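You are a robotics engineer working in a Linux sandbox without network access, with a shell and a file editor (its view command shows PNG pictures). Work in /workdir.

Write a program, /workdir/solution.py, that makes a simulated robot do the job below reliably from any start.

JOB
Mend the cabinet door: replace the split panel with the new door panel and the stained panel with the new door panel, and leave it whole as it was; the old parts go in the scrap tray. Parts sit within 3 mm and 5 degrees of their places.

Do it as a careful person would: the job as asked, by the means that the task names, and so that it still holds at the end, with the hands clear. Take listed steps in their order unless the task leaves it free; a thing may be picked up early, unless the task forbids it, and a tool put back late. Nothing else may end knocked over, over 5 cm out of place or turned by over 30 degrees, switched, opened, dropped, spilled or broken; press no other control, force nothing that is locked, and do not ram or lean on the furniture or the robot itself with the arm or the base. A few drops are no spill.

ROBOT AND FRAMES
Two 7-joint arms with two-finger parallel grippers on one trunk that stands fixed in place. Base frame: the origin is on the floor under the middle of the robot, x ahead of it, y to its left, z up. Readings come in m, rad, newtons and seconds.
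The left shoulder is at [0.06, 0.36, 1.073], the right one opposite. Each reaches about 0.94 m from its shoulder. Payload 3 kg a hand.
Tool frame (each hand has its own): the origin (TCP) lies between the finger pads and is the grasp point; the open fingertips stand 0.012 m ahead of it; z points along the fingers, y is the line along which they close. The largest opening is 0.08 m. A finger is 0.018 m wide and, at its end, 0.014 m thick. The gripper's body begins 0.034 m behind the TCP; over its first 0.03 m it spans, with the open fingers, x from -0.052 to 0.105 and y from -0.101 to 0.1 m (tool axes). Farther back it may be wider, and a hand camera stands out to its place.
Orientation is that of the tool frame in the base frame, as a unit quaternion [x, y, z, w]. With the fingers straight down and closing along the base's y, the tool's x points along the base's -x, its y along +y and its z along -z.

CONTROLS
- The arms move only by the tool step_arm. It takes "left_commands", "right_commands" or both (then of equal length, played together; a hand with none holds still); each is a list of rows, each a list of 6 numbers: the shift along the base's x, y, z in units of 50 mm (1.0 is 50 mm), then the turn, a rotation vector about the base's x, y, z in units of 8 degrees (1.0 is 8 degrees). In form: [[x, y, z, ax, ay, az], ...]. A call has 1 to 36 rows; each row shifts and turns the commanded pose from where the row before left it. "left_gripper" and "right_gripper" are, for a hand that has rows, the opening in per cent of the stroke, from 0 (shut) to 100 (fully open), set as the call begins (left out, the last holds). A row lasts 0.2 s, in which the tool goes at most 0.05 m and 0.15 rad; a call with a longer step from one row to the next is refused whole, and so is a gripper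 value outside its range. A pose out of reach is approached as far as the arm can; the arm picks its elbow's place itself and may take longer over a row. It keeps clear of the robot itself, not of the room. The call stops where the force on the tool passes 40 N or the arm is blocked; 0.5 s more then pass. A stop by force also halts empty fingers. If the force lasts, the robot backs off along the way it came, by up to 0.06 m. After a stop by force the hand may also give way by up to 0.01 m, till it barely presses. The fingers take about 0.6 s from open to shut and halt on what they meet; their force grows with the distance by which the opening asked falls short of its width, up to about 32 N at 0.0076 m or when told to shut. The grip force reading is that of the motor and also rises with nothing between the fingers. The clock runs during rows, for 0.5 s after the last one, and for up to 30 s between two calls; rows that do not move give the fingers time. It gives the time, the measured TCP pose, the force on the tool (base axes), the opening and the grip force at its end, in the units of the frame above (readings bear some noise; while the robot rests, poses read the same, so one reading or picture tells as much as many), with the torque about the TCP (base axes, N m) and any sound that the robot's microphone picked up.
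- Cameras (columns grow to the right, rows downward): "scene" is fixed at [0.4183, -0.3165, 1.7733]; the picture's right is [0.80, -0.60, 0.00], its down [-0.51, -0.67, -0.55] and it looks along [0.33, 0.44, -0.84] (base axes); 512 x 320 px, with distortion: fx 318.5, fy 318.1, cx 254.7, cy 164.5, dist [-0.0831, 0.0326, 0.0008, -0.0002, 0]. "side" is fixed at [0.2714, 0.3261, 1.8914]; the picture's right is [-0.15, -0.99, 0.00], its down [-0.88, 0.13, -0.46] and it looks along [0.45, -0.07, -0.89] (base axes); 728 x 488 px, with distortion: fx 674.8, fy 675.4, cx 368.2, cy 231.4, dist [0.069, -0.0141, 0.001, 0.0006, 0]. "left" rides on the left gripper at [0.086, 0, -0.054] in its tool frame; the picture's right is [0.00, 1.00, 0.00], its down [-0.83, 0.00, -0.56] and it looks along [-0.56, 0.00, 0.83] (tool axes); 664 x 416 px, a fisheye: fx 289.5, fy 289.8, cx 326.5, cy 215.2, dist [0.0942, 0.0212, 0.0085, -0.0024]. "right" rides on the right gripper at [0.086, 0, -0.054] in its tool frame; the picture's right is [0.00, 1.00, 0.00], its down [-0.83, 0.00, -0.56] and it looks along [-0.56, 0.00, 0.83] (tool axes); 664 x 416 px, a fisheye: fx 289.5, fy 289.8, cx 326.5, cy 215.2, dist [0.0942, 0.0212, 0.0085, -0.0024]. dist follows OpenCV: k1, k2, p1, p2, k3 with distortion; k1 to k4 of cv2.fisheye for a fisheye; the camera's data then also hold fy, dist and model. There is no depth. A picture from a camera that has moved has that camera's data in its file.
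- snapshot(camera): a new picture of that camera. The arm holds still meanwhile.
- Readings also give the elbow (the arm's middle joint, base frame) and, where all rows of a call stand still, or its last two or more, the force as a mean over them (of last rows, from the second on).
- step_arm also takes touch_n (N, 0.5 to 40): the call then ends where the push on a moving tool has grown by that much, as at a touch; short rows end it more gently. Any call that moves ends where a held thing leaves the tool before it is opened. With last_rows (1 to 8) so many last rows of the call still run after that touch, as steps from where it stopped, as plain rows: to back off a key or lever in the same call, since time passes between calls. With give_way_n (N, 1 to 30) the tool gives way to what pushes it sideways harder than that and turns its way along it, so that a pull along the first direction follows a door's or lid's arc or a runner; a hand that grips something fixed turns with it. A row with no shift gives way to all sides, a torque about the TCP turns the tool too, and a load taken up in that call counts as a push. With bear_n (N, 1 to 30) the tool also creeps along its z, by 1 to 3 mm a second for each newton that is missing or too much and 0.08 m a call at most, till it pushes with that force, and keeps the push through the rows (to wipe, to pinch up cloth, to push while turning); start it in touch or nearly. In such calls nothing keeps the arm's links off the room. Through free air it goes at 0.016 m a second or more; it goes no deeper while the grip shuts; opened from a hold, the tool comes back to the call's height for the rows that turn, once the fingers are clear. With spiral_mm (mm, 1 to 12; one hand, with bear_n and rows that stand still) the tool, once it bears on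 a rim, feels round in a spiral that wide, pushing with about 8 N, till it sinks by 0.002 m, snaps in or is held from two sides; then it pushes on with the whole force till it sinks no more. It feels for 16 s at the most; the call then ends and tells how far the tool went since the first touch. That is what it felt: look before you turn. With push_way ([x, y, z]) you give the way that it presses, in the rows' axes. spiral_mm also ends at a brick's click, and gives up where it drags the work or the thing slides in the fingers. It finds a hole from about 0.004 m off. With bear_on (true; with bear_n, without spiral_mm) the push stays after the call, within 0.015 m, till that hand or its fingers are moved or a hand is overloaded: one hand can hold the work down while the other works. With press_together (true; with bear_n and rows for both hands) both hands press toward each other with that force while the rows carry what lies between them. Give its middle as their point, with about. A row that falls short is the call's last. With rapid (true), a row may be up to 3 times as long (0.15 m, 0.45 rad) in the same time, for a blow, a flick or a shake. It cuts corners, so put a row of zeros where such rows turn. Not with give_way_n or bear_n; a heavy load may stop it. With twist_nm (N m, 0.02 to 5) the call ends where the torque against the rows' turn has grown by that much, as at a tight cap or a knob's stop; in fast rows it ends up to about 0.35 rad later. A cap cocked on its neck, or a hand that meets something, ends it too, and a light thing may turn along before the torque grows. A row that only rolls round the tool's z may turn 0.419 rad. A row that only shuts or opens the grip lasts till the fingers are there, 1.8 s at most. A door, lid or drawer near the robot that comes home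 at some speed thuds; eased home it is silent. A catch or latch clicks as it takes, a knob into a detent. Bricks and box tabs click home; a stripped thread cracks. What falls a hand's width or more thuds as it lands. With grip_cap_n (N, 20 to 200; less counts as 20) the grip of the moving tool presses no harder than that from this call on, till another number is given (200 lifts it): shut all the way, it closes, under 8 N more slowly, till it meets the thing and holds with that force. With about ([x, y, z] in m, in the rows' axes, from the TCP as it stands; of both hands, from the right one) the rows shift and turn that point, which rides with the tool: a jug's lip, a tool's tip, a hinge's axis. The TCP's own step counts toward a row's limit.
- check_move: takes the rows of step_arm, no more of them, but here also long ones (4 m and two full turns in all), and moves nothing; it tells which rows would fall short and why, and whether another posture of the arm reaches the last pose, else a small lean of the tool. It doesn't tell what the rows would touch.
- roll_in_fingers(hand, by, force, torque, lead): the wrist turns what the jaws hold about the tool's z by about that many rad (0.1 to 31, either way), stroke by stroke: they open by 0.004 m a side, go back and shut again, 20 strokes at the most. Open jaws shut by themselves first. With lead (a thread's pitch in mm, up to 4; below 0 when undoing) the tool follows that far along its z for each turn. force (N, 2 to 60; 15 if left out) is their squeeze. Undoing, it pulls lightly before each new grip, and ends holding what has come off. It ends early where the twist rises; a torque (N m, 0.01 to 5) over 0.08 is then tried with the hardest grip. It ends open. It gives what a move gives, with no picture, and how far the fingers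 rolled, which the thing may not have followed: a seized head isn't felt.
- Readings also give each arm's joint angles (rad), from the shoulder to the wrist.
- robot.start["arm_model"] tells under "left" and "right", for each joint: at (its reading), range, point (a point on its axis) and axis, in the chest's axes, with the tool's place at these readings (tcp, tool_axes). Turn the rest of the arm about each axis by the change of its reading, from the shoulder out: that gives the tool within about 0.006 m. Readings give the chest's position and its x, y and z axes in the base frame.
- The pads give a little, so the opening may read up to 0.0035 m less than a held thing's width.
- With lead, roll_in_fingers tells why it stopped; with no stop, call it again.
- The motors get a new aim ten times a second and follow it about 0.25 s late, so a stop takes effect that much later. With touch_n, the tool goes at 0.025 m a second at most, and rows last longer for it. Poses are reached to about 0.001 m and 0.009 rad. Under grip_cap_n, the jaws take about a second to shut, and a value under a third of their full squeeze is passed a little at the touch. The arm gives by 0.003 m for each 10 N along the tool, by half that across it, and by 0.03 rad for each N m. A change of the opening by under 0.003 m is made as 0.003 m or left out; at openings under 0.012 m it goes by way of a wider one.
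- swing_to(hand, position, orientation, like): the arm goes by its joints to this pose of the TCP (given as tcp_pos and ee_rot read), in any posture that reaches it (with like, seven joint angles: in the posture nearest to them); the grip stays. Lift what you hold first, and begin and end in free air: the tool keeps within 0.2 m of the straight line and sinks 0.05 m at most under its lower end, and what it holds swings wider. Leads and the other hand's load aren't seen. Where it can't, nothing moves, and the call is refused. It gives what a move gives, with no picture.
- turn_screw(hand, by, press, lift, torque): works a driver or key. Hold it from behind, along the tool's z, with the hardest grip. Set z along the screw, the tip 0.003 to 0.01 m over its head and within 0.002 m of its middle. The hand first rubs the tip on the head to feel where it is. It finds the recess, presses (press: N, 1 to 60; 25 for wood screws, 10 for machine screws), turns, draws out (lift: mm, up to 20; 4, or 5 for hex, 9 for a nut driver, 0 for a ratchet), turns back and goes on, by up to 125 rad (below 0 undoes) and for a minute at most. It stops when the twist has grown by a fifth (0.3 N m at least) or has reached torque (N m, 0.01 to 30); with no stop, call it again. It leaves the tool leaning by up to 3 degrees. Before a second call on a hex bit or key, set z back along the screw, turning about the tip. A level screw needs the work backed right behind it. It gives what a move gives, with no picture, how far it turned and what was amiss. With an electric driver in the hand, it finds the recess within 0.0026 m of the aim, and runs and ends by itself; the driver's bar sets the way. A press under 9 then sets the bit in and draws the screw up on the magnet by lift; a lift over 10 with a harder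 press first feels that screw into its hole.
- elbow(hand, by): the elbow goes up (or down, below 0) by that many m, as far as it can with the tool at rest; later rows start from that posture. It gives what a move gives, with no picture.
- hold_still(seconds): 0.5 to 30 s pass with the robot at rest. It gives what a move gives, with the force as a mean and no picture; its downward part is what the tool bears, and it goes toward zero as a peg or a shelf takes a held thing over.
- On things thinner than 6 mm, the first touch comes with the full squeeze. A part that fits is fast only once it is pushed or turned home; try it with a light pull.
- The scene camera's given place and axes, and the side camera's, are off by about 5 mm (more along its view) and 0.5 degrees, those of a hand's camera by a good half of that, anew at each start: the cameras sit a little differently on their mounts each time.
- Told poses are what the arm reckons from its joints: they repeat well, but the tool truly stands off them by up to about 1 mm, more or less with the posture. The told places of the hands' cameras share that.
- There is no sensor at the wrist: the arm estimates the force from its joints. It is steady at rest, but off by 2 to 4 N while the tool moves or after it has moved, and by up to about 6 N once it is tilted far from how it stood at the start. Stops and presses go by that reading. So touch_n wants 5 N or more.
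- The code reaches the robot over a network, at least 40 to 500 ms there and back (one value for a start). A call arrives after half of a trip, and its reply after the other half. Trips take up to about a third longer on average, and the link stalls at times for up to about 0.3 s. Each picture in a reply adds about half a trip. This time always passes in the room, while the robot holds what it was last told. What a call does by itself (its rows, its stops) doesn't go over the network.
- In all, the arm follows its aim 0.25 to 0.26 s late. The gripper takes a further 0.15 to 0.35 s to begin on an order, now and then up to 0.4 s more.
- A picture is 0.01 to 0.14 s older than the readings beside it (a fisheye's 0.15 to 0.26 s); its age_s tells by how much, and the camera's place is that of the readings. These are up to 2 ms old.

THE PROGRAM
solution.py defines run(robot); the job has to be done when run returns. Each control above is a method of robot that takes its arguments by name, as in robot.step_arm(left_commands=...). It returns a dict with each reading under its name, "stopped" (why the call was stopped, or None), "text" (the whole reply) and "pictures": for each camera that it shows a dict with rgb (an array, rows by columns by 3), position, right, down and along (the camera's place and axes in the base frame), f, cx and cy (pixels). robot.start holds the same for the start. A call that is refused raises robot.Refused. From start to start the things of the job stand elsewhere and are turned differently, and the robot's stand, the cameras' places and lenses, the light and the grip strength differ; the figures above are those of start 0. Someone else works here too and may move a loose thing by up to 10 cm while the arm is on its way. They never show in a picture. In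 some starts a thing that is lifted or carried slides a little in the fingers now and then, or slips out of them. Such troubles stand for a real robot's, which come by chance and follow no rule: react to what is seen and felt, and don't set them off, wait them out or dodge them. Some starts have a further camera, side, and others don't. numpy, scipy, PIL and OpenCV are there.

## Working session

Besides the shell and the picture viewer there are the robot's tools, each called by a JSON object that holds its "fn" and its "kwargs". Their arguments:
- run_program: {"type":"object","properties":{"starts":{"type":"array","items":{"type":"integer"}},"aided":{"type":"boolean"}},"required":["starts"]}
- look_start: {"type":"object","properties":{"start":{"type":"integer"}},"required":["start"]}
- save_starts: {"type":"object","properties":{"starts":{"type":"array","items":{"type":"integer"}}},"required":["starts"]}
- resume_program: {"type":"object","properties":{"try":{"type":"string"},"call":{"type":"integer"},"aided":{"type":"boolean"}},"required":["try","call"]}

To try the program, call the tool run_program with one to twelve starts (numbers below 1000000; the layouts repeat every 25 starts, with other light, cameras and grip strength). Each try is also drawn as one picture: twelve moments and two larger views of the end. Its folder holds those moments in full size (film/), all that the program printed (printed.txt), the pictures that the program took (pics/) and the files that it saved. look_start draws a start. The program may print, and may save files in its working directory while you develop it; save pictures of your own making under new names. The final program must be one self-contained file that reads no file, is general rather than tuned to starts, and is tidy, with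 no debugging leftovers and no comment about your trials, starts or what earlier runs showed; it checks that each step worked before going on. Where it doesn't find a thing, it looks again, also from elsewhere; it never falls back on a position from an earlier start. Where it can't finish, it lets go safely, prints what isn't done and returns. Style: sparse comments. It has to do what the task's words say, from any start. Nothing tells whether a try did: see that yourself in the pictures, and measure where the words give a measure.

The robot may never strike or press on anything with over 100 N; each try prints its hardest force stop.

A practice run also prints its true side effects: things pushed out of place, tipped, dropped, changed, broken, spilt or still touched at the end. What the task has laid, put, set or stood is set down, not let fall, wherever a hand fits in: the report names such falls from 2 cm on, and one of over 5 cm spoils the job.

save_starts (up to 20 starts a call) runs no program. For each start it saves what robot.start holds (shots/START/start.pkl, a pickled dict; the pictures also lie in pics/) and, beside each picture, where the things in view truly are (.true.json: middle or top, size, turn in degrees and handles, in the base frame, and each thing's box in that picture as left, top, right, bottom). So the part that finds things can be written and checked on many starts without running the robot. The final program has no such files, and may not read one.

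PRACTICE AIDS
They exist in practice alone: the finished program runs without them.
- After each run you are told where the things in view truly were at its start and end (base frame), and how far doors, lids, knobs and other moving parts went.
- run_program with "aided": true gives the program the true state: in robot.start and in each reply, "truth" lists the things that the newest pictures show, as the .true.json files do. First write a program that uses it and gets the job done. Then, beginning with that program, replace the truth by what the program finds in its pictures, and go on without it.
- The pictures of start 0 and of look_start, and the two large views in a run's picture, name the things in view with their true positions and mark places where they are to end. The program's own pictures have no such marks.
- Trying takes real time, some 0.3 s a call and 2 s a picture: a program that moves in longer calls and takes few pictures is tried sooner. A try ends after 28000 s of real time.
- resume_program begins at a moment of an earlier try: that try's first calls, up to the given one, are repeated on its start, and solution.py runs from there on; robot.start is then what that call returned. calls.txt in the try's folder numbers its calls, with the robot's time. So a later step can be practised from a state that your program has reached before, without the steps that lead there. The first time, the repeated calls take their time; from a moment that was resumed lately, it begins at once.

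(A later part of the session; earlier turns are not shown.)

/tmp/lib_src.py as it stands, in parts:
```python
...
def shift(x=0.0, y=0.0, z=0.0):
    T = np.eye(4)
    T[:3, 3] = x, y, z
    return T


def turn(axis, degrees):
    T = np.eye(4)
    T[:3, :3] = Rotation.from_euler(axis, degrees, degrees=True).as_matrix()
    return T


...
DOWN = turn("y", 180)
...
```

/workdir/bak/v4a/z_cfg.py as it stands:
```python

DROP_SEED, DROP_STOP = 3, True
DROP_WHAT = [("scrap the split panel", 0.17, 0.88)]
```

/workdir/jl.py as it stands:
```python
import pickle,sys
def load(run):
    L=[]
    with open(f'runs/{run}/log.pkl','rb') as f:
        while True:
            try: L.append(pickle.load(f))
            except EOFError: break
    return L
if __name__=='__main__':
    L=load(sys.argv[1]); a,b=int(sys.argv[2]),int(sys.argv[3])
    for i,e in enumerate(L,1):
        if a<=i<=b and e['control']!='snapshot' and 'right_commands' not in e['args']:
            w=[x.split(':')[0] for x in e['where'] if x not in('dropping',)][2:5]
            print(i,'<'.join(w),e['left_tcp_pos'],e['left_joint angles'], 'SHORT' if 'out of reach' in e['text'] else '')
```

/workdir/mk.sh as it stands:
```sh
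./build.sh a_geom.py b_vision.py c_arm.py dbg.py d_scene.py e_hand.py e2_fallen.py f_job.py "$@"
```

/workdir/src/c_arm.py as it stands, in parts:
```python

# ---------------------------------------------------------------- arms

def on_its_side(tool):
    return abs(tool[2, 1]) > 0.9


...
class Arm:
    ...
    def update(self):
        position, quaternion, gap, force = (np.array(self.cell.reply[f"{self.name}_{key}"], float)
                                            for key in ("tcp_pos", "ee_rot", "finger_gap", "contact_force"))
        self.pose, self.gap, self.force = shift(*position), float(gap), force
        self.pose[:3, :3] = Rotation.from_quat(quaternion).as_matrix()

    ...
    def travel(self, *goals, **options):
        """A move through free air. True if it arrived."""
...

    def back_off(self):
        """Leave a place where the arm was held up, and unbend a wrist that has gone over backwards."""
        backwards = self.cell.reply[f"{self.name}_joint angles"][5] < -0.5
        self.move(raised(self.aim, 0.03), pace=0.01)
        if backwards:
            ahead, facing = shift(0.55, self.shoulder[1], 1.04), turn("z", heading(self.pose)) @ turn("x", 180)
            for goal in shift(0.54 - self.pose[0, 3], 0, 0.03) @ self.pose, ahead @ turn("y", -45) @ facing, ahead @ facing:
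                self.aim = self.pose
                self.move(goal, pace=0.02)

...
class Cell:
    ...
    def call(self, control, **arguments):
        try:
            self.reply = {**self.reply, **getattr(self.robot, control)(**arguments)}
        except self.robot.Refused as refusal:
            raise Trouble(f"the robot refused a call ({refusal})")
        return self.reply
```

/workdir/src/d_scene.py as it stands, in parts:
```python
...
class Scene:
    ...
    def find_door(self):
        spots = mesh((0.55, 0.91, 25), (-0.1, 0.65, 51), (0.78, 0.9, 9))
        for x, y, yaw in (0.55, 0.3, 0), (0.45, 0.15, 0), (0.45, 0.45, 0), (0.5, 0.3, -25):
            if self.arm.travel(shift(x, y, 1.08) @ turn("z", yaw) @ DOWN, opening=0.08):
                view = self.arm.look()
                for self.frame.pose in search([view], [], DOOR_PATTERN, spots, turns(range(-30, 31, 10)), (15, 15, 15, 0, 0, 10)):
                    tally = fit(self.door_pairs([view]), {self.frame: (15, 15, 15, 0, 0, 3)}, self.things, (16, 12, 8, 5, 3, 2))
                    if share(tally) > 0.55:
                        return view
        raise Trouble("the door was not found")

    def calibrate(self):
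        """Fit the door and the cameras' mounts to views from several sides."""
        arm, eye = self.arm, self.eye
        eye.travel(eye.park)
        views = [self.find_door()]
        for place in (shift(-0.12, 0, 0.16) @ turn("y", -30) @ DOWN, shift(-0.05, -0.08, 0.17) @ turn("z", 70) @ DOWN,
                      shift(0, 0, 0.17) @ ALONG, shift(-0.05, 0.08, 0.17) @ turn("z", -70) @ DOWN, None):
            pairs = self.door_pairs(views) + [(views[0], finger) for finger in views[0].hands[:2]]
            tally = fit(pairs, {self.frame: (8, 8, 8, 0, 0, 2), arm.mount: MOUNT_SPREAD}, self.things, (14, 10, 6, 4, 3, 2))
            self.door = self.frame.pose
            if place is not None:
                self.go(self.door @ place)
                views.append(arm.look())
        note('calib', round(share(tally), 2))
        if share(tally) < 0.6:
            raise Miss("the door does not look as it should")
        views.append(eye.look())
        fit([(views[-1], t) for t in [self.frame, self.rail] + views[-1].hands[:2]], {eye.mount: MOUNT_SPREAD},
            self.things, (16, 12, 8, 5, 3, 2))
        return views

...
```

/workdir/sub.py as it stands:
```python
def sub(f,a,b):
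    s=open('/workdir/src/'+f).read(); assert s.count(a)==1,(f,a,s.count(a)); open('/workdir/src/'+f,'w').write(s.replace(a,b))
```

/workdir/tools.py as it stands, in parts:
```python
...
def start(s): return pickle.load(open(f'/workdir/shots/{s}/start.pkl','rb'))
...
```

```bash
cd /workdir && python3 jl.py 045_start37 40 70; python3 - <<'E'
from jl import load
import numpy as np
from scipy.spatial.transform import Rotation as R
L=load('055_start62')
for i in (187,188,189,190):
    e=L[i-1]; print(i,e['left_ee_rot'],R.from_quat(e['left_ee_rot']).as_matrix().round(2).tolist(),e['left_elbow'],len(e['args']['left_commands']))
    print([l for l in e['text'].split('\n') if not l.startswith(('left','right','chest'))])
L=load('045_start37')
for i in range(44,56):
    e=L[i-1]
    if e['control']!='snapshot': print(i,e['left_tcp_pos'],R.from_quat(e['left_ee_rot']).as_matrix().round(2).tolist(),e['left_elbow'])
import pickle
S=pickle.load(open('shots/0/start.pkl','rb'))
for j in S['arm_model']['left']['joints'] if 'joints' in S['arm_model']['left'] else [S['arm_model']['left']]: print(j)
E
```

```text
40 go<approach<grasp [0.5543, 0.2827, 0.8213] [-0.63, 0.435, 0.693, 2.541, 0.012, 0.023, 1.761] 
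42 grasp<pick<pick [0.5584, 0.283, 0.7985] [-0.55, 0.499, 0.607, 2.51, 0.002, -0.019, 1.754] 
43 pick<pick<fit_rail [0.5675, 0.2717, 0.762] [-0.422, 0.611, 0.503, 2.436, 0.005, -0.068, 1.752] 
44 grasp<pick<pick [0.5676, 0.2716, 0.763] [-0.421, 0.609, 0.501, 2.44, 0.007, -0.075, 1.752] 
45 pick<pick<fit_rail [0.5682, 0.2718, 0.7834] [-0.461, 0.552, 0.545, 2.459, 0.019, -0.031, 1.756] 
46 go<bring<line_up [0.6591, 0.2849, 0.9986] [-0.826, 0.429, 1.058, 1.948, -0.515, 1.012, 0.052] 
47 go<bring<line_up [0.7062, 0.2915, 0.9844] [-0.663, 0.475, 0.887, 2.299, -2.717, 1.236, 1.028] 
48 go<bring<line_up [0.7052, 0.2893, 0.9832] [-0.656, 0.478, 0.888, 2.3, -2.704, 1.246, 1.023] 
53 fit_rail<persist<body [0.703, 0.2764, 0.9687] [-0.6, 0.524, 0.86, 2.297, -2.704, 1.311, 0.965] 
54 fit_rail<persist<body [0.7022, 0.2763, 0.9515] [-0.572, 0.564, 0.831, 2.292, -2.717, 1.344, 0.965] 
55 fit_rail<persist<body [0.7027, 0.2722, 0.9518] [-0.564, 0.567, 0.833, 2.286, -2.71, 1.347, 0.96] 
56 fit_rail<persist<body [0.7029, 0.2728, 0.9368] [-0.571, 0.62, 0.834, 2.279, -2.735, 1.374, 1.004] 
58 settle<fit_rail<persist [0.7019, 0.2723, 0.9365] [-0.571, 0.618, 0.834, 2.283, -2.733, 1.375, 1.005] 
59 fit_rail<persist<body [0.6886, 0.2682, 0.9184] [-0.543, 0.642, 0.813, 2.313, -2.74, 1.431, 1.023] 
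60 let_go<settle<fit_rail [0.6888, 0.2682, 0.9187] [-0.543, 0.642, 0.813, 2.313, -2.74, 1.429, 1.023] 
61 let_go<settle<fit_rail [0.6311, 0.2519, 0.919] [-0.555, 0.565, 0.881, 2.478, -2.667, 1.529, 1.068] 
62 go<look_at_front<fit_rail [0.5906, 0.2888, 1.0012] [-1.988, 0.134, 2.049, 2.52, -0.705, 0.209, 0.696] 
187 [0.732, 0.668, 0.099, -0.089] [[0.09, 1.0, 0.03], [0.96, -0.09, 0.26], [0.26, 0.0, -0.96]] [0.2201, 0.116, 1.22] 4
['clock: 431.8']
188 [0.469, 0.591, 0.53, 0.387] [[-0.26, 0.14, 0.95], [0.96, -0.0, 0.26], [0.04, 0.99, -0.14]] [0.1461, 0.0502, 1.0161] 28
['clock: 438.2']
189 [0.465, 0.593, 0.53, 0.388] [[-0.27, 0.14, 0.95], [0.96, 0.01, 0.27], [0.03, 0.99, -0.14]] [0.1471, 0.0499, 1.016] 3
['clock: 439.1']
190 [0.465, 0.592, 0.531, 0.389] [[-0.26, 0.14, 0.95], [0.96, 0.0, 0.27], [0.03, 0.99, -0.13]] [0.1471, 0.0499, 1.016] 3
['clock: 440.0']
44 [0.5676, 0.2716, 0.763] [[0.18, -0.96, 0.23], [-0.93, -0.24, -0.27], [0.31, -0.16, -0.94]] [0.2948, 0.4221, 1.291]
45 [0.5682, 0.2718, 0.7834] [[0.18, -0.96, 0.22], [-0.93, -0.24, -0.27], [0.31, -0.16, -0.94]] [0.2811, 0.4221, 1.3051]
46 [0.6591, 0.2849, 0.9986] [[-0.91, 0.41, 0.03], [0.41, 0.91, 0.05], [-0.01, 0.06, -1.0]] [0.2269, 0.435, 1.3431]
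47 [0.7062, 0.2915, 0.9844] [[-0.26, -0.01, 0.97], [0.97, 0.0, 0.26], [-0.0, 1.0, 0.0]] [0.2498, 0.4269, 1.33]
48 [0.7052, 0.2893, 0.9832] [[-0.27, -0.0, 0.96], [0.96, 0.0, 0.27], [-0.0, 1.0, 0.0]] [0.2511, 0.426, 1.3302]
49 [0.7051, 0.2898, 0.9833] [[-0.27, -0.0, 0.96], [0.96, 0.0, 0.27], [-0.0, 1.0, 0.0]] [0.2511, 0.426, 1.3302]
52 [0.705, 0.2892, 0.9833] [[-0.27, -0.0, 0.96], [0.96, 0.0, 0.27], [-0.0, 1.0, 0.0]] [0.2511, 0.426, 1.3302]
53 [0.703, 0.2764, 0.9687] [[-0.27, 0.0, 0.96], [0.96, -0.05, 0.27], [0.05, 1.0, 0.01]] [0.264, 0.424, 1.3199]
54 [0.7022, 0.2763, 0.9515] [[-0.28, 0.01, 0.96], [0.96, -0.06, 0.28], [0.06, 1.0, 0.01]] [0.2741, 0.4258, 1.3098]
55 [0.7027, 0.2722, 0.9518] [[-0.28, 0.01, 0.96], [0.96, -0.05, 0.28], [0.05, 1.0, 0.01]] [0.276, 0.4241, 1.3091]
{'at': [-0.20228, -0.33109, 0.02251, 2.41327, 0.0089, 1.05837, -0.185], 'range': [[-2.86234, 2.86234], [-1.72788, 1.72788], [-2.86234, 2.86234], [0.10472, 3.03687], [-2.86234, 2.86234], [-0.57596, 3.12414], [-3.64774, 2.07694]], 'point': [[0.06, 0.36, 0.0], [0.06, 0.36, 0.0], [-0.0406, 0.3394, 0.2988], [0.0362, 0.3532, 0.3257], [0.4051, 0.4216, 0.2096], [0.4051, 0.4216, 0.2096], [0.4917, 0.4378, 0.1027]], 'axis': [[0.0, 0.0, -1.0], [-0.2009, 0.9796, 0.0], [0.3184, 0.0653, -0.9457], [-0.1799, 0.9837, 0.0073], [-0.8571, -0.1604, 0.4895], [-0.1842, 0.9829, -0.0004], [-0.0009, 0.0002, 1.0]], 'slides': [False, False, False, False, False, False, False], 'tcp': [0.4918, 0.4377, 0.0027], 'tool_axes': [[-1.0, -0.0003, -0.0009], [-0.0003, 1.0, -0.0002], [0.0009, -0.0002, -1.0]]}
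```

```bash
cd /workdir && python3 - <<'E'
from jl import load
import numpy as np
for run in ('055_start62','055_start60'):
    L=load(run); last=np.zeros(3); print(run)
    for i,e in enumerate(L,1):
        el=np.array(e['left_elbow'])
        if np.linalg.norm(el-last)>0.07 and i<216:
            last=el
            print(i,'<'.join(x.split(':')[0] for x in e['where'][3:6]),np.round(e['left_tcp_pos'],2),'el',el.round(2),np.round(e['left_joint angles'],1))
E
```

```text
055_start62
1 survey<persist<mend [0.23 0.75 1.07] el [0.04 0.32 1.4 ] [-1.2 -0.4 -0.   2.5 -0.   1.1 -1.2]
4 calibrate<survey<persist [0.59 0.29 1.  ] el [0.11 0.31 1.39] [-0.9 -0.1  1.   2.6  0.2  0.1  0. ]
6 calibrate<survey<persist [0.66 0.21 1.01] el [0.2  0.21 1.33] [-1.9 -0.5  2.   1.8  0.5  1.1  1.1]
8 calibrate<survey<persist [0.71 0.29 1.01] el [0.25 0.26 1.32] [-2.4 -0.5  2.3  1.7  0.4  1.1 -1.7]
15 look_at_front<find_damage<persist [0.59 0.29 1.  ] el [0.1  0.24 1.37] [-1.2 -0.3  1.4  2.5  0.8  0.2 -0.4]
17 approach<grasp<draw_peg [0.69 0.45 0.98] el [0.27 0.26 1.3 ] [-2.4 -0.6  2.1  1.8  0.6  1.1 -0.5]
23 bring<set_down<draw_peg [0.6  0.52 0.77] el [0.32 0.26 1.24] [-2.5 -0.9  2.3  2.1  1.   0.7 -0.9]
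30 approach<grasp<draw_peg [0.69 0.13 0.98] el [0.22 0.14 1.26] [-1.9 -0.8  2.   1.6  0.8  1.2 -0.1]
36 bring<set_down<draw_peg [0.6  0.07 0.77] el [0.19 0.09 1.2 ] [-1.8 -1.   2.2  1.8  1.1  0.9 -0.1]
43 approach<grasp<pick [0.71 0.29 0.97] el [0.25 0.22 1.3 ] [-2.2 -0.7  2.2  1.7  0.6  1.1 -1.8]
56 approach<grasp<pick [0.71 0.37 0.93] el [0.28 0.17 1.22] [-2.2 -1.   1.8  1.7  1.   1.3  1. ]
68 approach<carry_low<scrap [0.6  0.34 0.88] el [0.2  0.26 1.35] [-2.2 -0.4  2.3  2.4  0.7  0.4 -2. ]
70 scrap<persist<mend [0.6  0.2  0.83] el [0.21 0.18 1.3 ] [-2.  -0.6  2.4  2.2  0.9  0.4 -1.9]
72 approach<scrap<persist [0.74 0.   0.88] el [0.22 0.1  1.18] [-1.9 -1.1  2.2  1.5  0.7  0.5 -1.2]
82 approach<grasp<pick [0.7  0.58 0.89] el [0.35 0.27 1.2 ] [-2.6 -1.1  2.   1.6  1.   1.2  0.3]
88 bring<line_up<fit_panel [0.71 0.37 1.04] el [0.27 0.18 1.25] [-2.1 -0.9  1.7  1.6  0.9  1.4  1. ]
99 persist<mend [0.71 0.37 0.87] el [0.3  0.17 1.19] [-2.2 -1.1  1.9  1.7  1.1  1.2  0.9]
103 look_at_front<fit_panel<persist [0.59 0.39 1.  ] el [0.12 0.2  1.35] [-1.5 -0.5  1.5  2.5  1.3  0.5 -1. ]
105 approach<grasp<pick [0.71 0.29 0.93] el [0.26 0.2  1.27] [-2.2 -0.8  2.1  1.7  0.7  1.1 -1.9]
117 approach<carry_low<scrap [0.6  0.29 0.9 ] el [0.18 0.22 1.35] [-1.9 -0.4  2.1  2.4  0.8  0.5 -2. ]
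119 scrap<persist<mend [0.6  0.18 0.84] el [0.19 0.16 1.3 ] [-1.9 -0.6  2.3  2.2  0.9  0.4 -1.8]
121 approach<scrap<persist [ 0.77 -0.11  0.9 ] el [0.26 0.1  1.11] [-2.  -1.3  2.2  1.   0.7  0.8 -0.9]
131 approach<grasp<pick [0.77 0.57 0.89] el [0.36 0.33 1.19] [-2.8 -1.1  2.2  1.3  0.9  1.2 -2.6]
137 bring<line_up<fit_panel [0.71 0.29 1.01] el [0.25 0.17 1.26] [-2.1 -0.9  1.8  1.7  0.9  1.3 -2. ]
149 look_at_front<fit_panel<persist [0.59 0.29 1.  ] el [0.08 0.11 1.28] [-1.3 -0.9  1.5  2.4  1.4  0.7 -0.8]
152 approach<grasp<pick [0.59 0.29 0.82] el [0.22 0.14 1.26] [-1.9 -0.8  2.1  2.2  1.1  0.8 -2.1]
162 hunt<find<pick [0.63 0.19 1.04] el [0.16 0.09 1.22] [-1.6 -1.1  1.5  1.8  1.1  1.5  0.8]
164 hunt<find<pick [0.66 0.34 1.04] el [0.21 0.19 1.31] [-1.9 -0.7  1.7  1.9  0.7  1.2 -1.8]
166 find_groove<retrieve<pick [0.62 0.42 0.82] el [0.27 0.15 1.2 ] [-2.1 -1.1  1.9  2.1  1.3  1.  -0.8]
168 find_groove<retrieve<pick [0.62 0.16 0.82] el [0.18 0.08 1.19] [-1.7 -1.1  2.   2.   1.2  1.  -0.3]
178 find_groove<retrieve<pick [0.61 0.42 0.82] el [0.27 0.15 1.21] [-2.1 -1.   1.9  2.1  1.2  1.  -1. ]
180 find_groove<retrieve<pick [0.58 0.16 0.82] el [0.16 0.08 1.21] [-1.6 -1.   2.   2.1  1.2  1.  -0.5]
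185 pick<fit_rail<persist [0.59 0.29 0.76] el [0.23 0.11 1.21] [-2.  -1.   2.2  2.1  0.9  0.6 -2. ]
188 bring<line_up<fit_rail [0.7  0.29 1.  ] el [0.15 0.05 1.02] [-1.6 -1.7  1.7  2.   2.8  0.2 -2.7]
055_start60
1 survey<persist<mend [0.46 0.39 1.18] el [-0.02  0.36  1.39] [-0.  -0.5 -0.1  2.3 -0.   1.4 -0.1]
2 calibrate<survey<persist [0.55 0.3  1.08] el [0.09 0.35 1.4 ] [ 0.1 -0.2  0.1  2.2  0.   1.1  0.1]
6 calibrate<survey<persist [0.66 0.16 1.01] el [0.23 0.32 1.35] [ 0.1  0.3  0.3  1.8 -0.1  1.   1.6]
13 survey<persist<mend [0.66 0.53 1.03] el [0.21 0.42 1.36] [-0.5  0.3  0.3  1.8 -0.1  1.  -0.2]
15 look_at_front<find_damage<persist [0.59 0.24 1.  ] el [0.12 0.34 1.39] [-0.3 -0.1  0.5  2.5 -0.4  0.2  0.6]
17 approach<grasp<draw_peg [0.69 0.4  0.98] el [0.24 0.41 1.34] [-0.5  0.4  0.4  1.9 -0.2  0.9  0.1]
23 bring<set_down<draw_peg [0.6  0.46 0.77] el [0.28 0.45 1.29] [-0.5  0.6  0.3  2.2 -0.4  0.4  0.1]
30 approach<grasp<draw_peg [0.69 0.08 0.98] el [0.29 0.32 1.3 ] [-0.   0.6  0.5  1.6 -0.3  1.1  0.6]
36 bring<set_down<draw_peg [0.6  0.02 0.77] el [0.33 0.28 1.24] [ 0.2  0.8  0.4  1.8 -0.5  0.6  0.9]
43 approach<grasp<pick [0.71 0.24 0.97] el [0.28 0.41 1.3 ] [-0.5  0.6  0.8  1.7 -0.5  1.1 -1.1]
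67 approach<carry_low<scrap [0.6  0.29 0.88] el [0.22 0.38 1.36] [-0.3  0.3  0.4  2.4 -0.4  0.3 -1.1]
69 scrap<persist<mend [0.6  0.15 0.83] el [0.27 0.32 1.32] [ 0.1  0.5  0.2  2.2 -0.6  0.3 -0.7]
71 approach<scrap<persist [ 0.73 -0.06  0.88] el [0.31 0.22 1.22] [ 0.4  0.8  0.2  1.4 -0.8  0.5 -0.5]
81 approach<grasp<pick [0.7  0.51 0.89] el [0.29 0.39 1.3 ] [-0.1  0.5 -0.2  1.8  0.1  0.8  0.9]
88 bring<line_up<fit_panel [0.71 0.32 1.04] el [0.24 0.34 1.34] [ 0.2  0.3 -0.1  1.7  0.   1.1  1.6]
97 persist<mend [0.71 0.32 0.87] el [0.3  0.33 1.29] [ 0.1  0.6 -0.1  1.8  0.1  0.8  1.6]
100 look_at_front<fit_panel<persist [0.59 0.34 1.  ] el [0.12 0.36 1.4 ] [ 0.1 -0.1 -0.1  2.6 -0.1  0.1  0.1]
102 approach<grasp<pick [0.71 0.24 0.93] el [0.28 0.32 1.31] [ 0.2  0.5 -0.   1.8  0.   0.9 -1.4]
112 approach<carry_low<scrap [0.6  0.24 0.88] el [0.22 0.33 1.36] [ 0.2  0.3  0.   2.4 -0.1  0.3 -1.2]
114 scrap<persist<mend [0.6  0.13 0.83] el [0.25 0.26 1.32] [ 0.5  0.5 -0.1  2.2 -0.2  0.3 -1. ]
116 approach<scrap<persist [ 0.74 -0.16  0.89] el [0.29 0.15 1.16] [ 0.8  1.  -0.2  1.1 -0.3  0.6 -0.7]
127 approach<grasp<pick [0.76 0.5  0.89] el [0.32 0.41 1.26] [-0.2  0.7 -0.   1.5  0.   0.9 -2.2]
133 bring<line_up<fit_panel [0.71 0.24 1.01] el [0.26 0.32 1.33] [ 0.2  0.4  0.   1.7 -0.   1.1 -1.4]
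144 look_at_front<fit_panel<persist [0.59 0.24 1.  ] el [0.12 0.35 1.39] [ 0.3 -0.1 -0.1  2.5 -0.5  0.2  0.7]
146 approach<grasp<pick [0.59 0.24 0.82] el [0.25 0.29 1.33] [ 0.4  0.4 -0.2  2.2  0.2  0.5 -1.5]
166 look_at_front<fit_rail<persist [0.59 0.24 1.  ] el [0.13 0.35 1.39] [ 0.5 -0.  -0.4  2.5 -0.5  0.2  0.7]
168 approach<grasp<pick [0.6  0.47 0.82] el [0.27 0.35 1.32] [ 0.2  0.5 -0.4  2.2  0.3  0.5 -0.4]
192 approach<grasp<pick [0.6  0.01 0.82] el [0.26 0.2  1.28] [ 0.7  0.6 -0.2  1.8  0.2  0.7  0.5]
214 look_at_front<check_door<persist [0.57 0.24 1.  ] el [0.11 0.36 1.4 ] [ 0.6 -0.1 -0.4  2.6 -0.6  0.2  0.8]
```

```bash
cd /workdir && cat > /tmp/post.py <<'E'
import sys,glob,os; sys.path.insert(0,'/workdir')
from jl import load
import numpy as np
for d in sorted(glob.glob('runs/'+sys.argv[1])):
    run=os.path.basename(d)
    if not os.path.exists(d+'/log.pkl'): continue
    L=load(run); Q=np.array([e['left_joint angles'] for e in L]); E=np.array([e['left_elbow'] for e in L]); QR=np.array([e['right_joint angles'] for e in L])
    ER=np.array([e['right_elbow'] for e in L])
    print(run,len(L),'q0',Q[0,:3].round(1),'q@45',Q[min(45,len(Q)-1),:3].round(1),'end',Q[-1,:3].round(1),'min elbow y %.2f z %.2f'%(E[:,1].min(),E[:,2].min()),'q6min %.2f'%Q[:,5].min(),'R',QR[-1,:3].round(1),'ez %.2f'%ER[:,2].min())
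E
python3 /tmp/post.py '030_*'; python3 /tmp/post.py '02[1-9]_*' | head -24;  python3 /tmp/post.py '055_*'
```

```text
030_start36 81 q0 [-0.2 -0.4 -0. ] q@45 [-0.6  0.6  0.8] end [-0.   0.9  0.8] min elbow y 0.26 z 1.24 q6min 0.13 R [ 0.4 -1.  -0.1] ez 1.30
030_start37 212 q0 [ 0.  -0.8 -0.3] q@45 [-0.2  0.4  0.3] end [ 0.1 -0.1  0. ] min elbow y 0.18 z 1.13 q6min 0.12 R [ 0.3 -1.   0. ] ez 1.30
030_start38 206 q0 [-0.2 -0.5 -0. ] q@45 [-0.6  0.7  0.8] end [-0.3 -0.1  0.4] min elbow y 0.21 z 1.19 q6min 0.12 R [ 0.4 -1.  -0.1] ez 1.30
030_start39 211 q0 [-0.1 -1.  -0. ] q@45 [-0.5  0.6  0.7] end [-0.2 -0.1  0.3] min elbow y 0.22 z 1.19 q6min 0.12 R [ 0.3 -1.  -0. ] ez 1.30
030_start40 209 q0 [-0.4 -0.6 -0. ] q@45 [-0.7  0.7  1. ] end [-0.3 -0.1  0.4] min elbow y 0.20 z 1.11 q6min 0.12 R [ 0.3 -1.  -0. ] ez 1.30
030_start41 205 q0 [-0.3 -0.5 -0. ] q@45 [-0.6  0.7  0.8] end [-0.3 -0.1  0.5] min elbow y 0.20 z 1.13 q6min 0.13 R [ 0.4 -1.  -0.1] ez 1.30
030_start48 212 q0 [-0.1 -0.8 -0.1] q@45 [-0.5  0.7  0.8] end [ 0.1 -0.1  0.1] min elbow y 0.20 z 1.18 q6min 0.11 R [ 0.4 -1.  -0. ] ez 1.30
030_start52 210 q0 [-0.3 -0.8  0. ] q@45 [-0.7  0.6  1. ] end [-0.2 -0.1  0.3] min elbow y 0.24 z 1.19 q6min 0.12 R [ 0.4 -1.  -0.1] ez 1.30
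030_start55 205 q0 [-0.3 -0.5  0. ] q@45 [-0.6  0.7  0.8] end [-0.2 -0.1  0.4] min elbow y 0.24 z 1.12 q6min 0.12 R [ 0.5 -1.  -0.1] ez 1.30
030_start56 205 q0 [-0.  -0.6 -0. ] q@45 [-0.4  0.6  0.6] end [-0.1 -0.1  0.2] min elbow y 0.20 z 1.17 q6min 0.12 R [ 0.3 -1.  -0. ] ez 1.30
030_start58 208 q0 [-0.  -0.5 -0.1] q@45 [-0.5  0.6  0.8] end [ 0.1 -0.1  0. ] min elbow y 0.21 z 1.14 q6min 0.12 R [ 0.4 -1.  -0. ] ez 1.30
030_start59 76 q0 [-0.1 -0.4 -0. ] q@45 [-0.5  0.7  0.8] end [-0.2  0.6  0.9] min elbow y 0.23 z 1.24 q6min 0.17 R [ 0.4 -1.  -0.1] ez 1.30
021_start23 219 q0 [ 0.  -0.4 -0. ] q@45 [-0.4  0.6  0.7] end [-0.8  0.5  0.7] min elbow y 0.26 z 1.20 q6min 0.17 R [ 0.3 -1.   0. ] ez 1.30
021_start25 207 q0 [-0.3 -0.5 -0. ] q@45 [-0.6  0.7  0.9] end [-0.2 -0.1  0.3] min elbow y 0.23 z 1.15 q6min 0.12 R [ 0.3 -1.   0. ] ez 1.30
021_start26 204 q0 [ 0.  -0.6 -0. ] q@45 [-0.4  0.6  0.6] end [-0.1 -0.1  0.2] min elbow y 0.20 z 1.15 q6min 0.13 R [ 0.4 -1.  -0.1] ez 1.30
021_start27 245 q0 [-0.2 -0.4 -0. ] q@45 [-0.6  0.7  0.8] end [-0.2 -0.1  0.3] min elbow y 0.23 z 1.19 q6min 0.12 R [ 0.4 -1.  -0. ] ez 1.30
021_start28 224 q0 [-0.2 -0.5 -0. ] q@45 [-0.6  0.7  0.8] end [-0.2 -0.1  0.4] min elbow y 0.24 z 1.17 q6min 0.13 R [ 0.6 -1.1 -0.2] ez 1.30
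021_start29 206 q0 [-0.  -0.6 -0. ] q@45 [-0.4  0.7  0.7] end [-0.1 -0.1  0.3] min elbow y 0.22 z 1.15 q6min 0.12 R [ 0.3 -1.  -0. ] ez 1.30
021_start30 215 q0 [-0.2 -0.6 -0. ] q@45 [-0.6  0.7  0.8] end [-1.2  0.3  0.9] min elbow y 0.24 z 1.12 q6min 0.12 R [ 0.3 -1.   0.1] ez 1.30
021_start31 275 q0 [-0.1 -0.7  0. ] q@45 [-0.5  0.6  0.7] end [-0.2 -0.1  0.3] min elbow y 0.20 z 1.17 q6min 0.12 R [ 0.4 -1.  -0.1] ez 1.30
021_start32 206 q0 [-0.3 -0.6 -0. ] q@45 [-0.7  0.6  0.9] end [-0.3 -0.1  0.4] min elbow y 0.21 z 1.14 q6min 0.13 R [ 0.4 -1.  -0.1] ez 1.30
021_start33 75 q0 [-0.1 -0.4  0. ] q@45 [-0.5  0.7  0.8] end [-0.2  0.6  0.9] min elbow y 0.22 z 1.22 q6min 0.17 R [ 0.3 -1.  -0. ] ez 1.30
021_start34 117 q0 [ 0.  -0.7  0. ] q@45 [-0.5  0.6  0.8] end [-0.7  0.1  0.4] min elbow y 0.23 z 1.11 q6min 0.12 R [ 0.5 -1.  -0.2] ez 1.30
021_start35 208 q0 [-0.1 -0.5 -0. ] q@45 [-0.4  0.7  0.7] end [-0.1 -0.1  0.2] min elbow y 0.18 z 1.12 q6min 0.11 R [ 0.3 -1.   0. ] ez 1.30
022_start25 10 q0 [-1.3  0.9  0.7] q@45 [-0.8  0.7  0.2] end [-0.8  0.7  0.2] min elbow y 0.54 z 1.18 q6min 0.30 R [ 0.4 -1.  -0.1] ez 1.30
023_start25 54 q0 [-0.8  0.7  0.2] q@45 [-1.1  1.   0.5] end [-1.2  0.8  0.6] min elbow y 0.54 z 1.15 q6min 0.45 R [ 0.4 -1.  -0.1] ez 1.30
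024_start25 60 q0 [-0.8  0.7  0.2] q@45 [-0.7  0.7  0. ] end [-0.7  0.8  0.1] min elbow y 0.52 z 1.13 q6min 0.15 R [ 0.4 -1.  -0.1] ez 1.31
025_start25 24 q0 [-0.8  0.7  0.2] q@45 [-0.8  1.   0.3] end [-0.8  1.   0.3] min elbow y 0.54 z 1.13 q6min 0.92 R [ 0.4 -1.  -0.1] ez 1.31
026_start25 12 q0 [-0.8  0.7  0.2] q@45 [-0.8  1.   0.2] end [-0.8  1.   0.2] min elbow y 0.54 z 1.15 q6min 0.92 R [ 0.4 -1.  -0.1] ez 1.31
027_start25 25 q0 [-0.8  0.7  0.2] q@45 [-0.8  0.9  0.2] end [-0.8  0.9  0.2] min elbow y 0.54 z 1.15 q6min 0.85 R [ 0.4 -1.  -0.1] ez 1.31
028_start25 31 q0 [-0.8  0.7  0.2] q@45 [-0.7  0.8  0. ] end [-0.7  0.8  0. ] min elbow y 0.45 z 1.15 q6min 0.36 R [ 0.4 -1.  -0.1] ez 1.30
029_start25 47 q0 [-0.8  0.7  0.2] q@45 [-0.7  1.3  0. ] end [-0.7  1.2  0. ] min elbow y 0.54 z 1.01 q6min 0.84 R [ 0.4 -1.  -0.1] ez 1.31
055_start60 215 q0 [-0.  -0.5 -0.1] q@45 [-0.4  0.7  0.7] end [ 0.6 -0.1 -0.4] min elbow y 0.14 z 1.12 q6min 0.11 R [ 0.4 -1.  -0. ] ez 1.30
055_start61 213 q0 [-0.2 -0.6 -0.1] q@45 [-0.6  0.7  0.8] end [-0.1 -0.1  0.2] min elbow y 0.22 z 1.18 q6min 0.13 R [ 0.5 -1.  -0.2] ez 1.30
055_start62 224 q0 [-1.2 -0.4 -0. ] q@45 [-2.3 -0.7  2.3] end [-1.7 -1.1  1.3] min elbow y 0.05 z 1.01 q6min 0.13 R [ 0.4 -1.  -0.1] ez 1.30
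055_start63 212 q0 [-0.2 -0.5 -0. ] q@45 [-0.6  0.7  0.9] end [ 0.4 -0.1 -0.3] min elbow y 0.16 z 1.20 q6min 0.13 R [ 0.6 -1.1 -0.2] ez 1.30
```

```bash
cd /workdir && cat > kin.py <<'E'
import pickle,numpy as np
from scipy.spatial.transform import Rotation as R
from scipy.optimize import least_squares
M=pickle.load(open('/workdir/shots/0/start.pkl','rb'))['arm_model']['left']
P,A,AT,RG=[np.array(M[k]) for k in ('point','axis','at','range')]
def fk(q):
    T=np.eye(4)
    for p,a,d in zip(P,A,np.array(q)-AT):
        X=np.eye(4); X[:3,:3]=R.from_rotvec(a/np.linalg.norm(a)*d).as_matrix(); X[:3,3]=p-X[:3,:3]@p; T=T@X
    H=np.eye(4); H[:3,:3]=np.array(M['tool_axes']).T; H[:3,3]=M['tcp']; T=T@H; T[2,3]+=1.0732; return T
def ik(T,q0,fix=None):
    def f(q):
        X=fk(q); r=np.r_[10*(X[:3,3]-T[:3,3]),R.from_matrix(X[:3,:3]@T[:3,:3].T).as_rotvec()]
        return np.r_[r,q[fix[0]]-fix[1]] if fix else np.r_[r,1e-3*(q-q0)]
    s=least_squares(f,np.array(q0,float)); return s.x,np.abs(s.fun[:6]).max()
E
python3 - <<'E'
from kin import *
np.set_printoptions(suppress=True,precision=2,linewidth=160)
q=np.array([-0.656,0.478,0.888,2.3,-2.704,1.246,1.023]); T0=fk(q); print(T0)
for y in (.24,.29,.34):
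  for z in (.99,.92):
    T=T0.copy(); T[1,3]=y; T[2,3]=z; print('y',y,'z',z)
    for q1 in (-1.6,-1.2,-.8,-.4,0,.4,.8):
        s,e=ik(T,q+np.r_[q1-q[0],0,q[0]-q1,0,0,0,0],(0,q1)); print('   ',s,round(e,4))
E
cat src/z_drop.py src/z_cfg.py
```

```text
[[-0.27 -0.    0.96  0.7 ]
 [ 0.96  0.    0.27  0.29]
 [-0.    1.    0.    0.98]
 [ 0.    0.    0.    1.  ]]
y 0.24 z 0.99
    [-1.6  -1.14  1.78  2.08 -2.29  0.41  1.97] 0.0
    [-1.2   2.7   1.55  2.23 -3.83  1.08 -0.66] 0.0006
    [-0.8   0.72  1.15  2.29 -2.74  1.39  0.79] 0.0
    [-0.4   0.43  0.74  2.26 -2.57  1.24  1.04] 0.0
    [-0.    0.34  0.33  2.24 -2.5   1.15  1.15] 0.0
    [ 0.4   0.33 -0.08  2.23 -2.45  1.08  1.23] 0.0
    [ 0.8   0.37 -0.49  2.21 -2.4   1.    1.32] 0.0
y 0.24 z 0.92
    [-1.6  -1.45  1.81  2.01 -2.2   0.32  2.17] 0.0
    [-1.2   2.17  1.34  2.21 -3.71  1.3  -0.19] 0.0
    [-0.8   1.02  1.09  2.26 -2.97  1.53  0.69] 0.0
    [-0.4   0.64  0.73  2.23 -2.69  1.4   1.03] 0.0
    [ 0.    0.51  0.33  2.21 -2.56  1.29  1.2 ] 0.0
    [ 0.4   0.49 -0.07  2.19 -2.47  1.18  1.32] 0.0
    [ 0.8   0.55 -0.47  2.17 -2.39  1.06  1.45] 0.0
y 0.29 z 0.99
    [-1.6  -1.62  1.67  2.02 -2.75  0.23  2.83] 0.0
    [-1.2   1.49  1.39  2.34 -3.24  1.41  0.19] 0.0
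    [-0.8   0.55  1.03  2.31 -2.74  1.27  0.94] 0.0
    [-0.4   0.36  0.63  2.29 -2.64  1.17  1.13] 0.0
    [-0.    0.3   0.23  2.28 -2.59  1.11  1.23] 0.0
    [ 0.4   0.3  -0.18  2.26 -2.55  1.05  1.31] 0.0
    [ 0.8   0.36 -0.58  2.25 -2.51  0.97  1.41] 0.0
y 0.29 z 0.92
    [-1.6  -1.78  1.74  1.98 -2.55  0.2   2.8 ] 0.0
    [-1.2   1.68  1.27  2.28 -3.45  1.39  0.16] 0.0
    [-0.8   0.83  0.99  2.29 -2.93  1.43  0.86] 0.0
    [-0.4   0.56  0.62  2.27 -2.73  1.33  1.12] 0.0
    [ 0.    0.48  0.23  2.25 -2.63  1.24  1.27] 0.0
    [ 0.4   0.47 -0.16  2.23 -2.56  1.16  1.4 ] 0.0
    [ 0.8   0.55 -0.56  2.21 -2.49  1.05  1.54] 0.0
y 0.34 z 0.99
    [-1.6   2.95  1.42  2.23 -3.71  0.79 -0.95] 0.0
    [-1.2   0.98  1.3   2.35 -3.03  1.3   0.6 ] 0.0
    [-0.8   0.45  0.92  2.32 -2.79  1.18  1.06] 0.0
    [-0.4   0.32  0.53  2.31 -2.73  1.11  1.21] 0.0
    [ 0.    0.28  0.13  2.3  -2.69  1.07  1.3 ] 0.0
    [ 0.4   0.29 -0.28  2.28 -2.66  1.02  1.39] 0.0
    [ 0.8   0.36 -0.68  2.27 -2.63  0.95  1.5 ] 0.0
y 0.34 z 0.92
    [-1.6  -2.13  1.73  1.97 -2.99  0.2   3.57] 0.0
    [-1.2   1.31  1.21  2.31 -3.29  1.36  0.45] 0.0
    [-0.8   0.71  0.89  2.3  -2.94  1.34  0.98] 0.0
    [-0.4   0.51  0.52  2.29 -2.8   1.27  1.21] 0.0
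    [ 0.    0.45  0.13  2.27 -2.72  1.21  1.35] 0.0
    [ 0.4   0.47 -0.26  2.26 -2.66  1.13  1.48] 0.0
    [ 0.8   0.57 -0.65  2.24 -2.58  1.03  1.64] 0.0


# ---- development only: let a part fall somewhere on its way, and end after that step
class _Done(BaseException): pass
def run(robot):
    J = Job(robot)
    rng = np.random.default_rng(int(np.asarray(robot.start['pictures']['left']['rgb'], int).sum()) % 100000 + DROP_SEED)
    what = DROP_WHAT[rng.integers(len(DROP_WHAT))]
    name, lo, hi = what
    S = dict(left=rng.uniform(lo, hi), done=False, step=None)
    call = Cell.call
    def dropping(self, control, **a):
        rows = a.get('left_commands')
        if S['done'] or rows is None or not J.held or S['step'] != name: return call(self, control, **a)
        d = np.cumsum(np.linalg.norm(np.array(rows)[:, :3], axis=1) * 0.05)
        if d[-1] < S['left']:
            S['left'] -= d[-1]; return call(self, control, **a)
        k = int(np.searchsorted(d, S['left'])); S['done'] = True
        if k: call(self, control, left_commands=rows[:k])
        rest = (rows[k:k + 3] + [[0] * 6] * 3)[:4]
        r = call(self, control, left_commands=rest, left_gripper=(J.held_gap + 0.008) / 0.08 * 100)
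        r = call(self, control, left_commands=[[0] * 6] * 4, left_gripper=0)
        note('DROP', name, r['left_tcp_pos'], r['left_finger_gap'])
        r['stopped'] = 'lost'
        return r
    Cell.call = dropping
    steps = J.steps
    def wrapped():
        out = []
        for n, f, *a in steps():
            if S['step'] is None and DROP_STOP and out and out[-1][0] == name: break
            out.append((n, f, *a))
        names = {(f.__name__, *map(id, a)): n for n, f, *a in out}
        persist = J.persist
        def p(f, *a):
            S['step'] = names.get((f.__name__, *map(id, a))); return persist(f, *a)
        J.persist = p
        return out
    J.steps = wrapped
    J.mend()

DROP_SEED, DROP_STOP = 3, False
DROP_WHAT = [("scrap the split panel", 0.17, 0.88)]
```

```bash
cd /workdir && python3 - <<'E'
from sub import sub
sub('c_arm.py','''    def back_off(self):''','''    def swing(self, goal):
        """Go to a goal high over the bench by the joints, so that the arm arrives untwisted."""
        with suppress(Trouble):
            self.cell.call("swing_to", hand=self.name, position=goal[:3, 3].tolist(), like=UNTWISTED,
                           orientation=Rotation.from_matrix(goal[:3, :3]).as_quat().tolist())
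            self.update()
            self.aim = self.pose
        return self.travel(goal, opening=0.08)

    def back_off(self):''')
sub('c_arm.py','''# ---------------------------------------------------------------- arms
''','''# ---------------------------------------------------------------- arms

UNTWISTED = [0, -0.3, 0, 2.3, 0, 1.1, 0]

''')
sub('d_scene.py','''if self.arm.travel(shift(x, y, 1.08) @ turn("z", yaw) @ DOWN, opening=0.08):''','''if self.arm.swing(shift(x, y, 1.08) @ turn("z", yaw) @ DOWN):''')
sub('d_scene.py','''        eye.travel(eye.park)
        views = [self.find_door()]''','''        eye.swing(eye.park)
        views = [self.find_door()]''')
E
cat > src/z_cfg.py <<'E'

DROP_SEED, DROP_STOP = 5, False
DROP_WHAT = [("put the rail back", 0.04, 0.33)]
E
./mk.sh z_cfg.py z_drop.py; python3 - <<'E'
import glob,pickle,numpy as np
from jl import load
for d in sorted(glob.glob('/workdir/shots/*/start.pkl'),key=lambda p:int(p.split('/')[-2])):
    S=pickle.load(open(d,'rb')); print(d.split('/')[-2],np.round(S['left_tcp_pos'],2),np.round(S['right_tcp_pos'],2),np.round(S['left_ee_rot'],1),np.round(S['right_ee_rot'],1))
E
```

```text
0 [0.49 0.44 1.08] [ 0.33 -0.03  1.17] [0. 1. 0. 0.] [ 0.  1.  0. -0.]
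1 [0.41 0.43 1.14] [ 0.56 -0.03  1.12] [-0.  1. -0.  0.] [0. 1. 0. 0.]
2 [0.42 0.51 1.11] [ 0.63 -0.    1.09] [ 0.  1. -0. -0.] [0. 1. 0. 0.]
3 [0.43 0.44 1.12] [0.57 0.02 1.12] [0. 1. 0. 0.] [ 0.  1.  0. -0.]
4 [0.43 0.43 1.15] [ 0.52 -0.02  1.13] [0. 1. 0. 0.] [ 0.  1. -0. -0.]
5 [0.44 0.5  1.14] [0.48 0.03 1.1 ] [0. 1. 0. 0.] [0. 1. 0. 0.]
6 [0.5  0.49 1.15] [ 0.49 -0.    1.16] [0. 1. 0. 0.] [0. 1. 0. 0.]
7 [0.4  0.51 1.1 ] [0.48 0.04 1.1 ] [0. 1. 0. 0.] [0. 1. 0. 0.]
8 [0.49 0.5  1.09] [ 0.41 -0.04  1.11] [-0.  1. -0.  0.] [0. 1. 0. 0.]
9 [0.42 0.37 1.11] [ 0.63 -0.06  1.12] [0. 1. 0. 0.] [0. 1. 0. 0.]
10 [0.44 0.38 1.11] [ 0.41 -0.06  1.11] [0. 1. 0. 0.] [0. 1. 0. 0.]
11 [0.5  0.46 1.15] [ 0.57 -0.04  1.12] [-0.  1. -0. -0.] [0. 1. 0. 0.]
12 [0.45 0.46 1.11] [0.48 0.04 1.17] [-0.  1.  0.  0.] [0. 1. 0. 0.]
13 [0.44 0.46 1.17] [ 0.61 -0.04  1.08] [0. 1. 0. 0.] [ 0.  1.  0. -0.]
14 [0.37 0.4  1.09] [ 0.59 -0.02  1.13] [-0.  1.  0.  0.] [0. 1. 0. 0.]
15 [0.41 0.49 1.08] [0.49 0.01 1.11] [0. 1. 0. 0.] [0. 1. 0. 0.]
16 [0.48 0.45 1.14] [ 0.58 -0.02  1.17] [0. 1. 0. 0.] [-0.  1.  0.  0.]
17 [0.46 0.42 1.07] [0.48 0.03 1.13] [-0.  1.  0.  0.] [0. 1. 0. 0.]
18 [0.39 0.38 1.07] [ 0.49 -0.01  1.16] [0. 1. 0. 0.] [0. 1. 0. 0.]
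19 [0.44 0.51 1.11] [0.49 0.01 1.14] [0. 1. 0. 0.] [0. 1. 0. 0.]
20 [0.37 0.43 1.12] [0.48 0.04 1.14] [0. 1. 0. 0.] [0. 1. 0. 0.]
21 [0.41 0.51 1.13] [0.58 0.04 1.08] [0. 1. 0. 0.] [0. 1. 0. 0.]
22 [0.48 0.47 1.1 ] [ 0.48 -0.04  1.13] [0. 1. 0. 0.] [0. 1. 0. 0.]
23 [0.48 0.37 1.17] [ 0.56 -0.07  1.17] [-0.  1.  0. -0.] [0. 1. 0. 0.]
24 [0.43 0.38 1.16] [0.59 0.02 1.12] [0. 1. 0. 0.] [ 0.  1. -0.  0.]
```

{"fn": "save_starts", "kwargs": {"starts": [62,900,901,902,903,904,905,906,907,908,909,910,911,912,913,914,915,916,917,918]}}

```text
shots/62: start.pkl, pics/000_scene.true.json, pics/000_right.true.json, pics/000_left.true.json, pics/000_side.true.json
shots/900: start.pkl, pics/000_scene.true.json, pics/000_right.true.json, pics/000_left.true.json, pics/000_side.true.json
shots/901: start.pkl, pics/000_scene.true.json, pics/000_right.true.json, pics/000_left.true.json, pics/000_side.true.json
shots/902: start.pkl, pics/000_scene.true.json, pics/000_right.true.json, pics/000_left.true.json, pics/000_side.true.json
shots/903: start.pkl, pics/000_scene.true.json, pics/000_right.true.json, pics/000_left.true.json, pics/000_side.true.json
shots/904: start.pkl, pics/000_scene.true.json, pics/000_right.true.json, pics/000_left.true.json, pics/000_side.true.json
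shots/905: start.pkl, pics/000_scene.true.json, pics/000_right.true.json, pics/000_left.true.json, pics/000_side.true.json
shots/906: start.pkl, pics/000_scene.true.json, pics/000_right.true.json, pics/000_left.true.json, pics/000_side.true.json
shots/907: start.pkl, pics/000_scene.true.json, pics/000_right.true.json, pics/000_left.true.json, pics/000_side.true.json
shots/908: start.pkl, pics/000_scene.true.json, pics/000_right.true.json, pics/000_left.true.json, pics/000_side.true.json
shots/909: start.pkl, pics/000_scene.true.json, pics/000_right.true.json, pics/000_left.true.json, pics/000_side.true.json
shots/910: start.pkl, pics/000_scene.true.json, pics/000_right.true.json, pics/000_left.true.json, pics/000_side.true.json
shots/911: start.pkl, pics/000_scene.true.json, pics/000_right.true.json, pics/000_left.true.json, pics/000_side.true.json
shots/912: start.pkl, pics/000_scene.true.json, pics/000_right.true.json, pics/000_left.true.json, pics/000_side.true.json
shots/913: start.pkl, pics/000_scene.true.json, pics/000_right.true.json, pics/000_left.true.json, pics/000_side.true.json
shots/914: start.pkl, pics/000_scene.true.json, pics/000_right.true.json, pics/000_left.true.json, pics/000_side.true.json
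shots/915: start.pkl, pics/000_scene.true.json, pics/000_right.true.json, pics/000_left.true.json, pics/000_side.true.json
shots/916: start.pkl, pics/000_scene.true.json, pics/000_right.true.json, pics/000_left.true.json, pics/000_side.true.json
shots/917: start.pkl, pics/000_scene.true.json, pics/000_right.true.json, pics/000_left.true.json, pics/000_side.true.json
shots/918: start.pkl, pics/000_scene.true.json, pics/000_right.true.json, pics/000_left.true.json, pics/000_side.true.json
```

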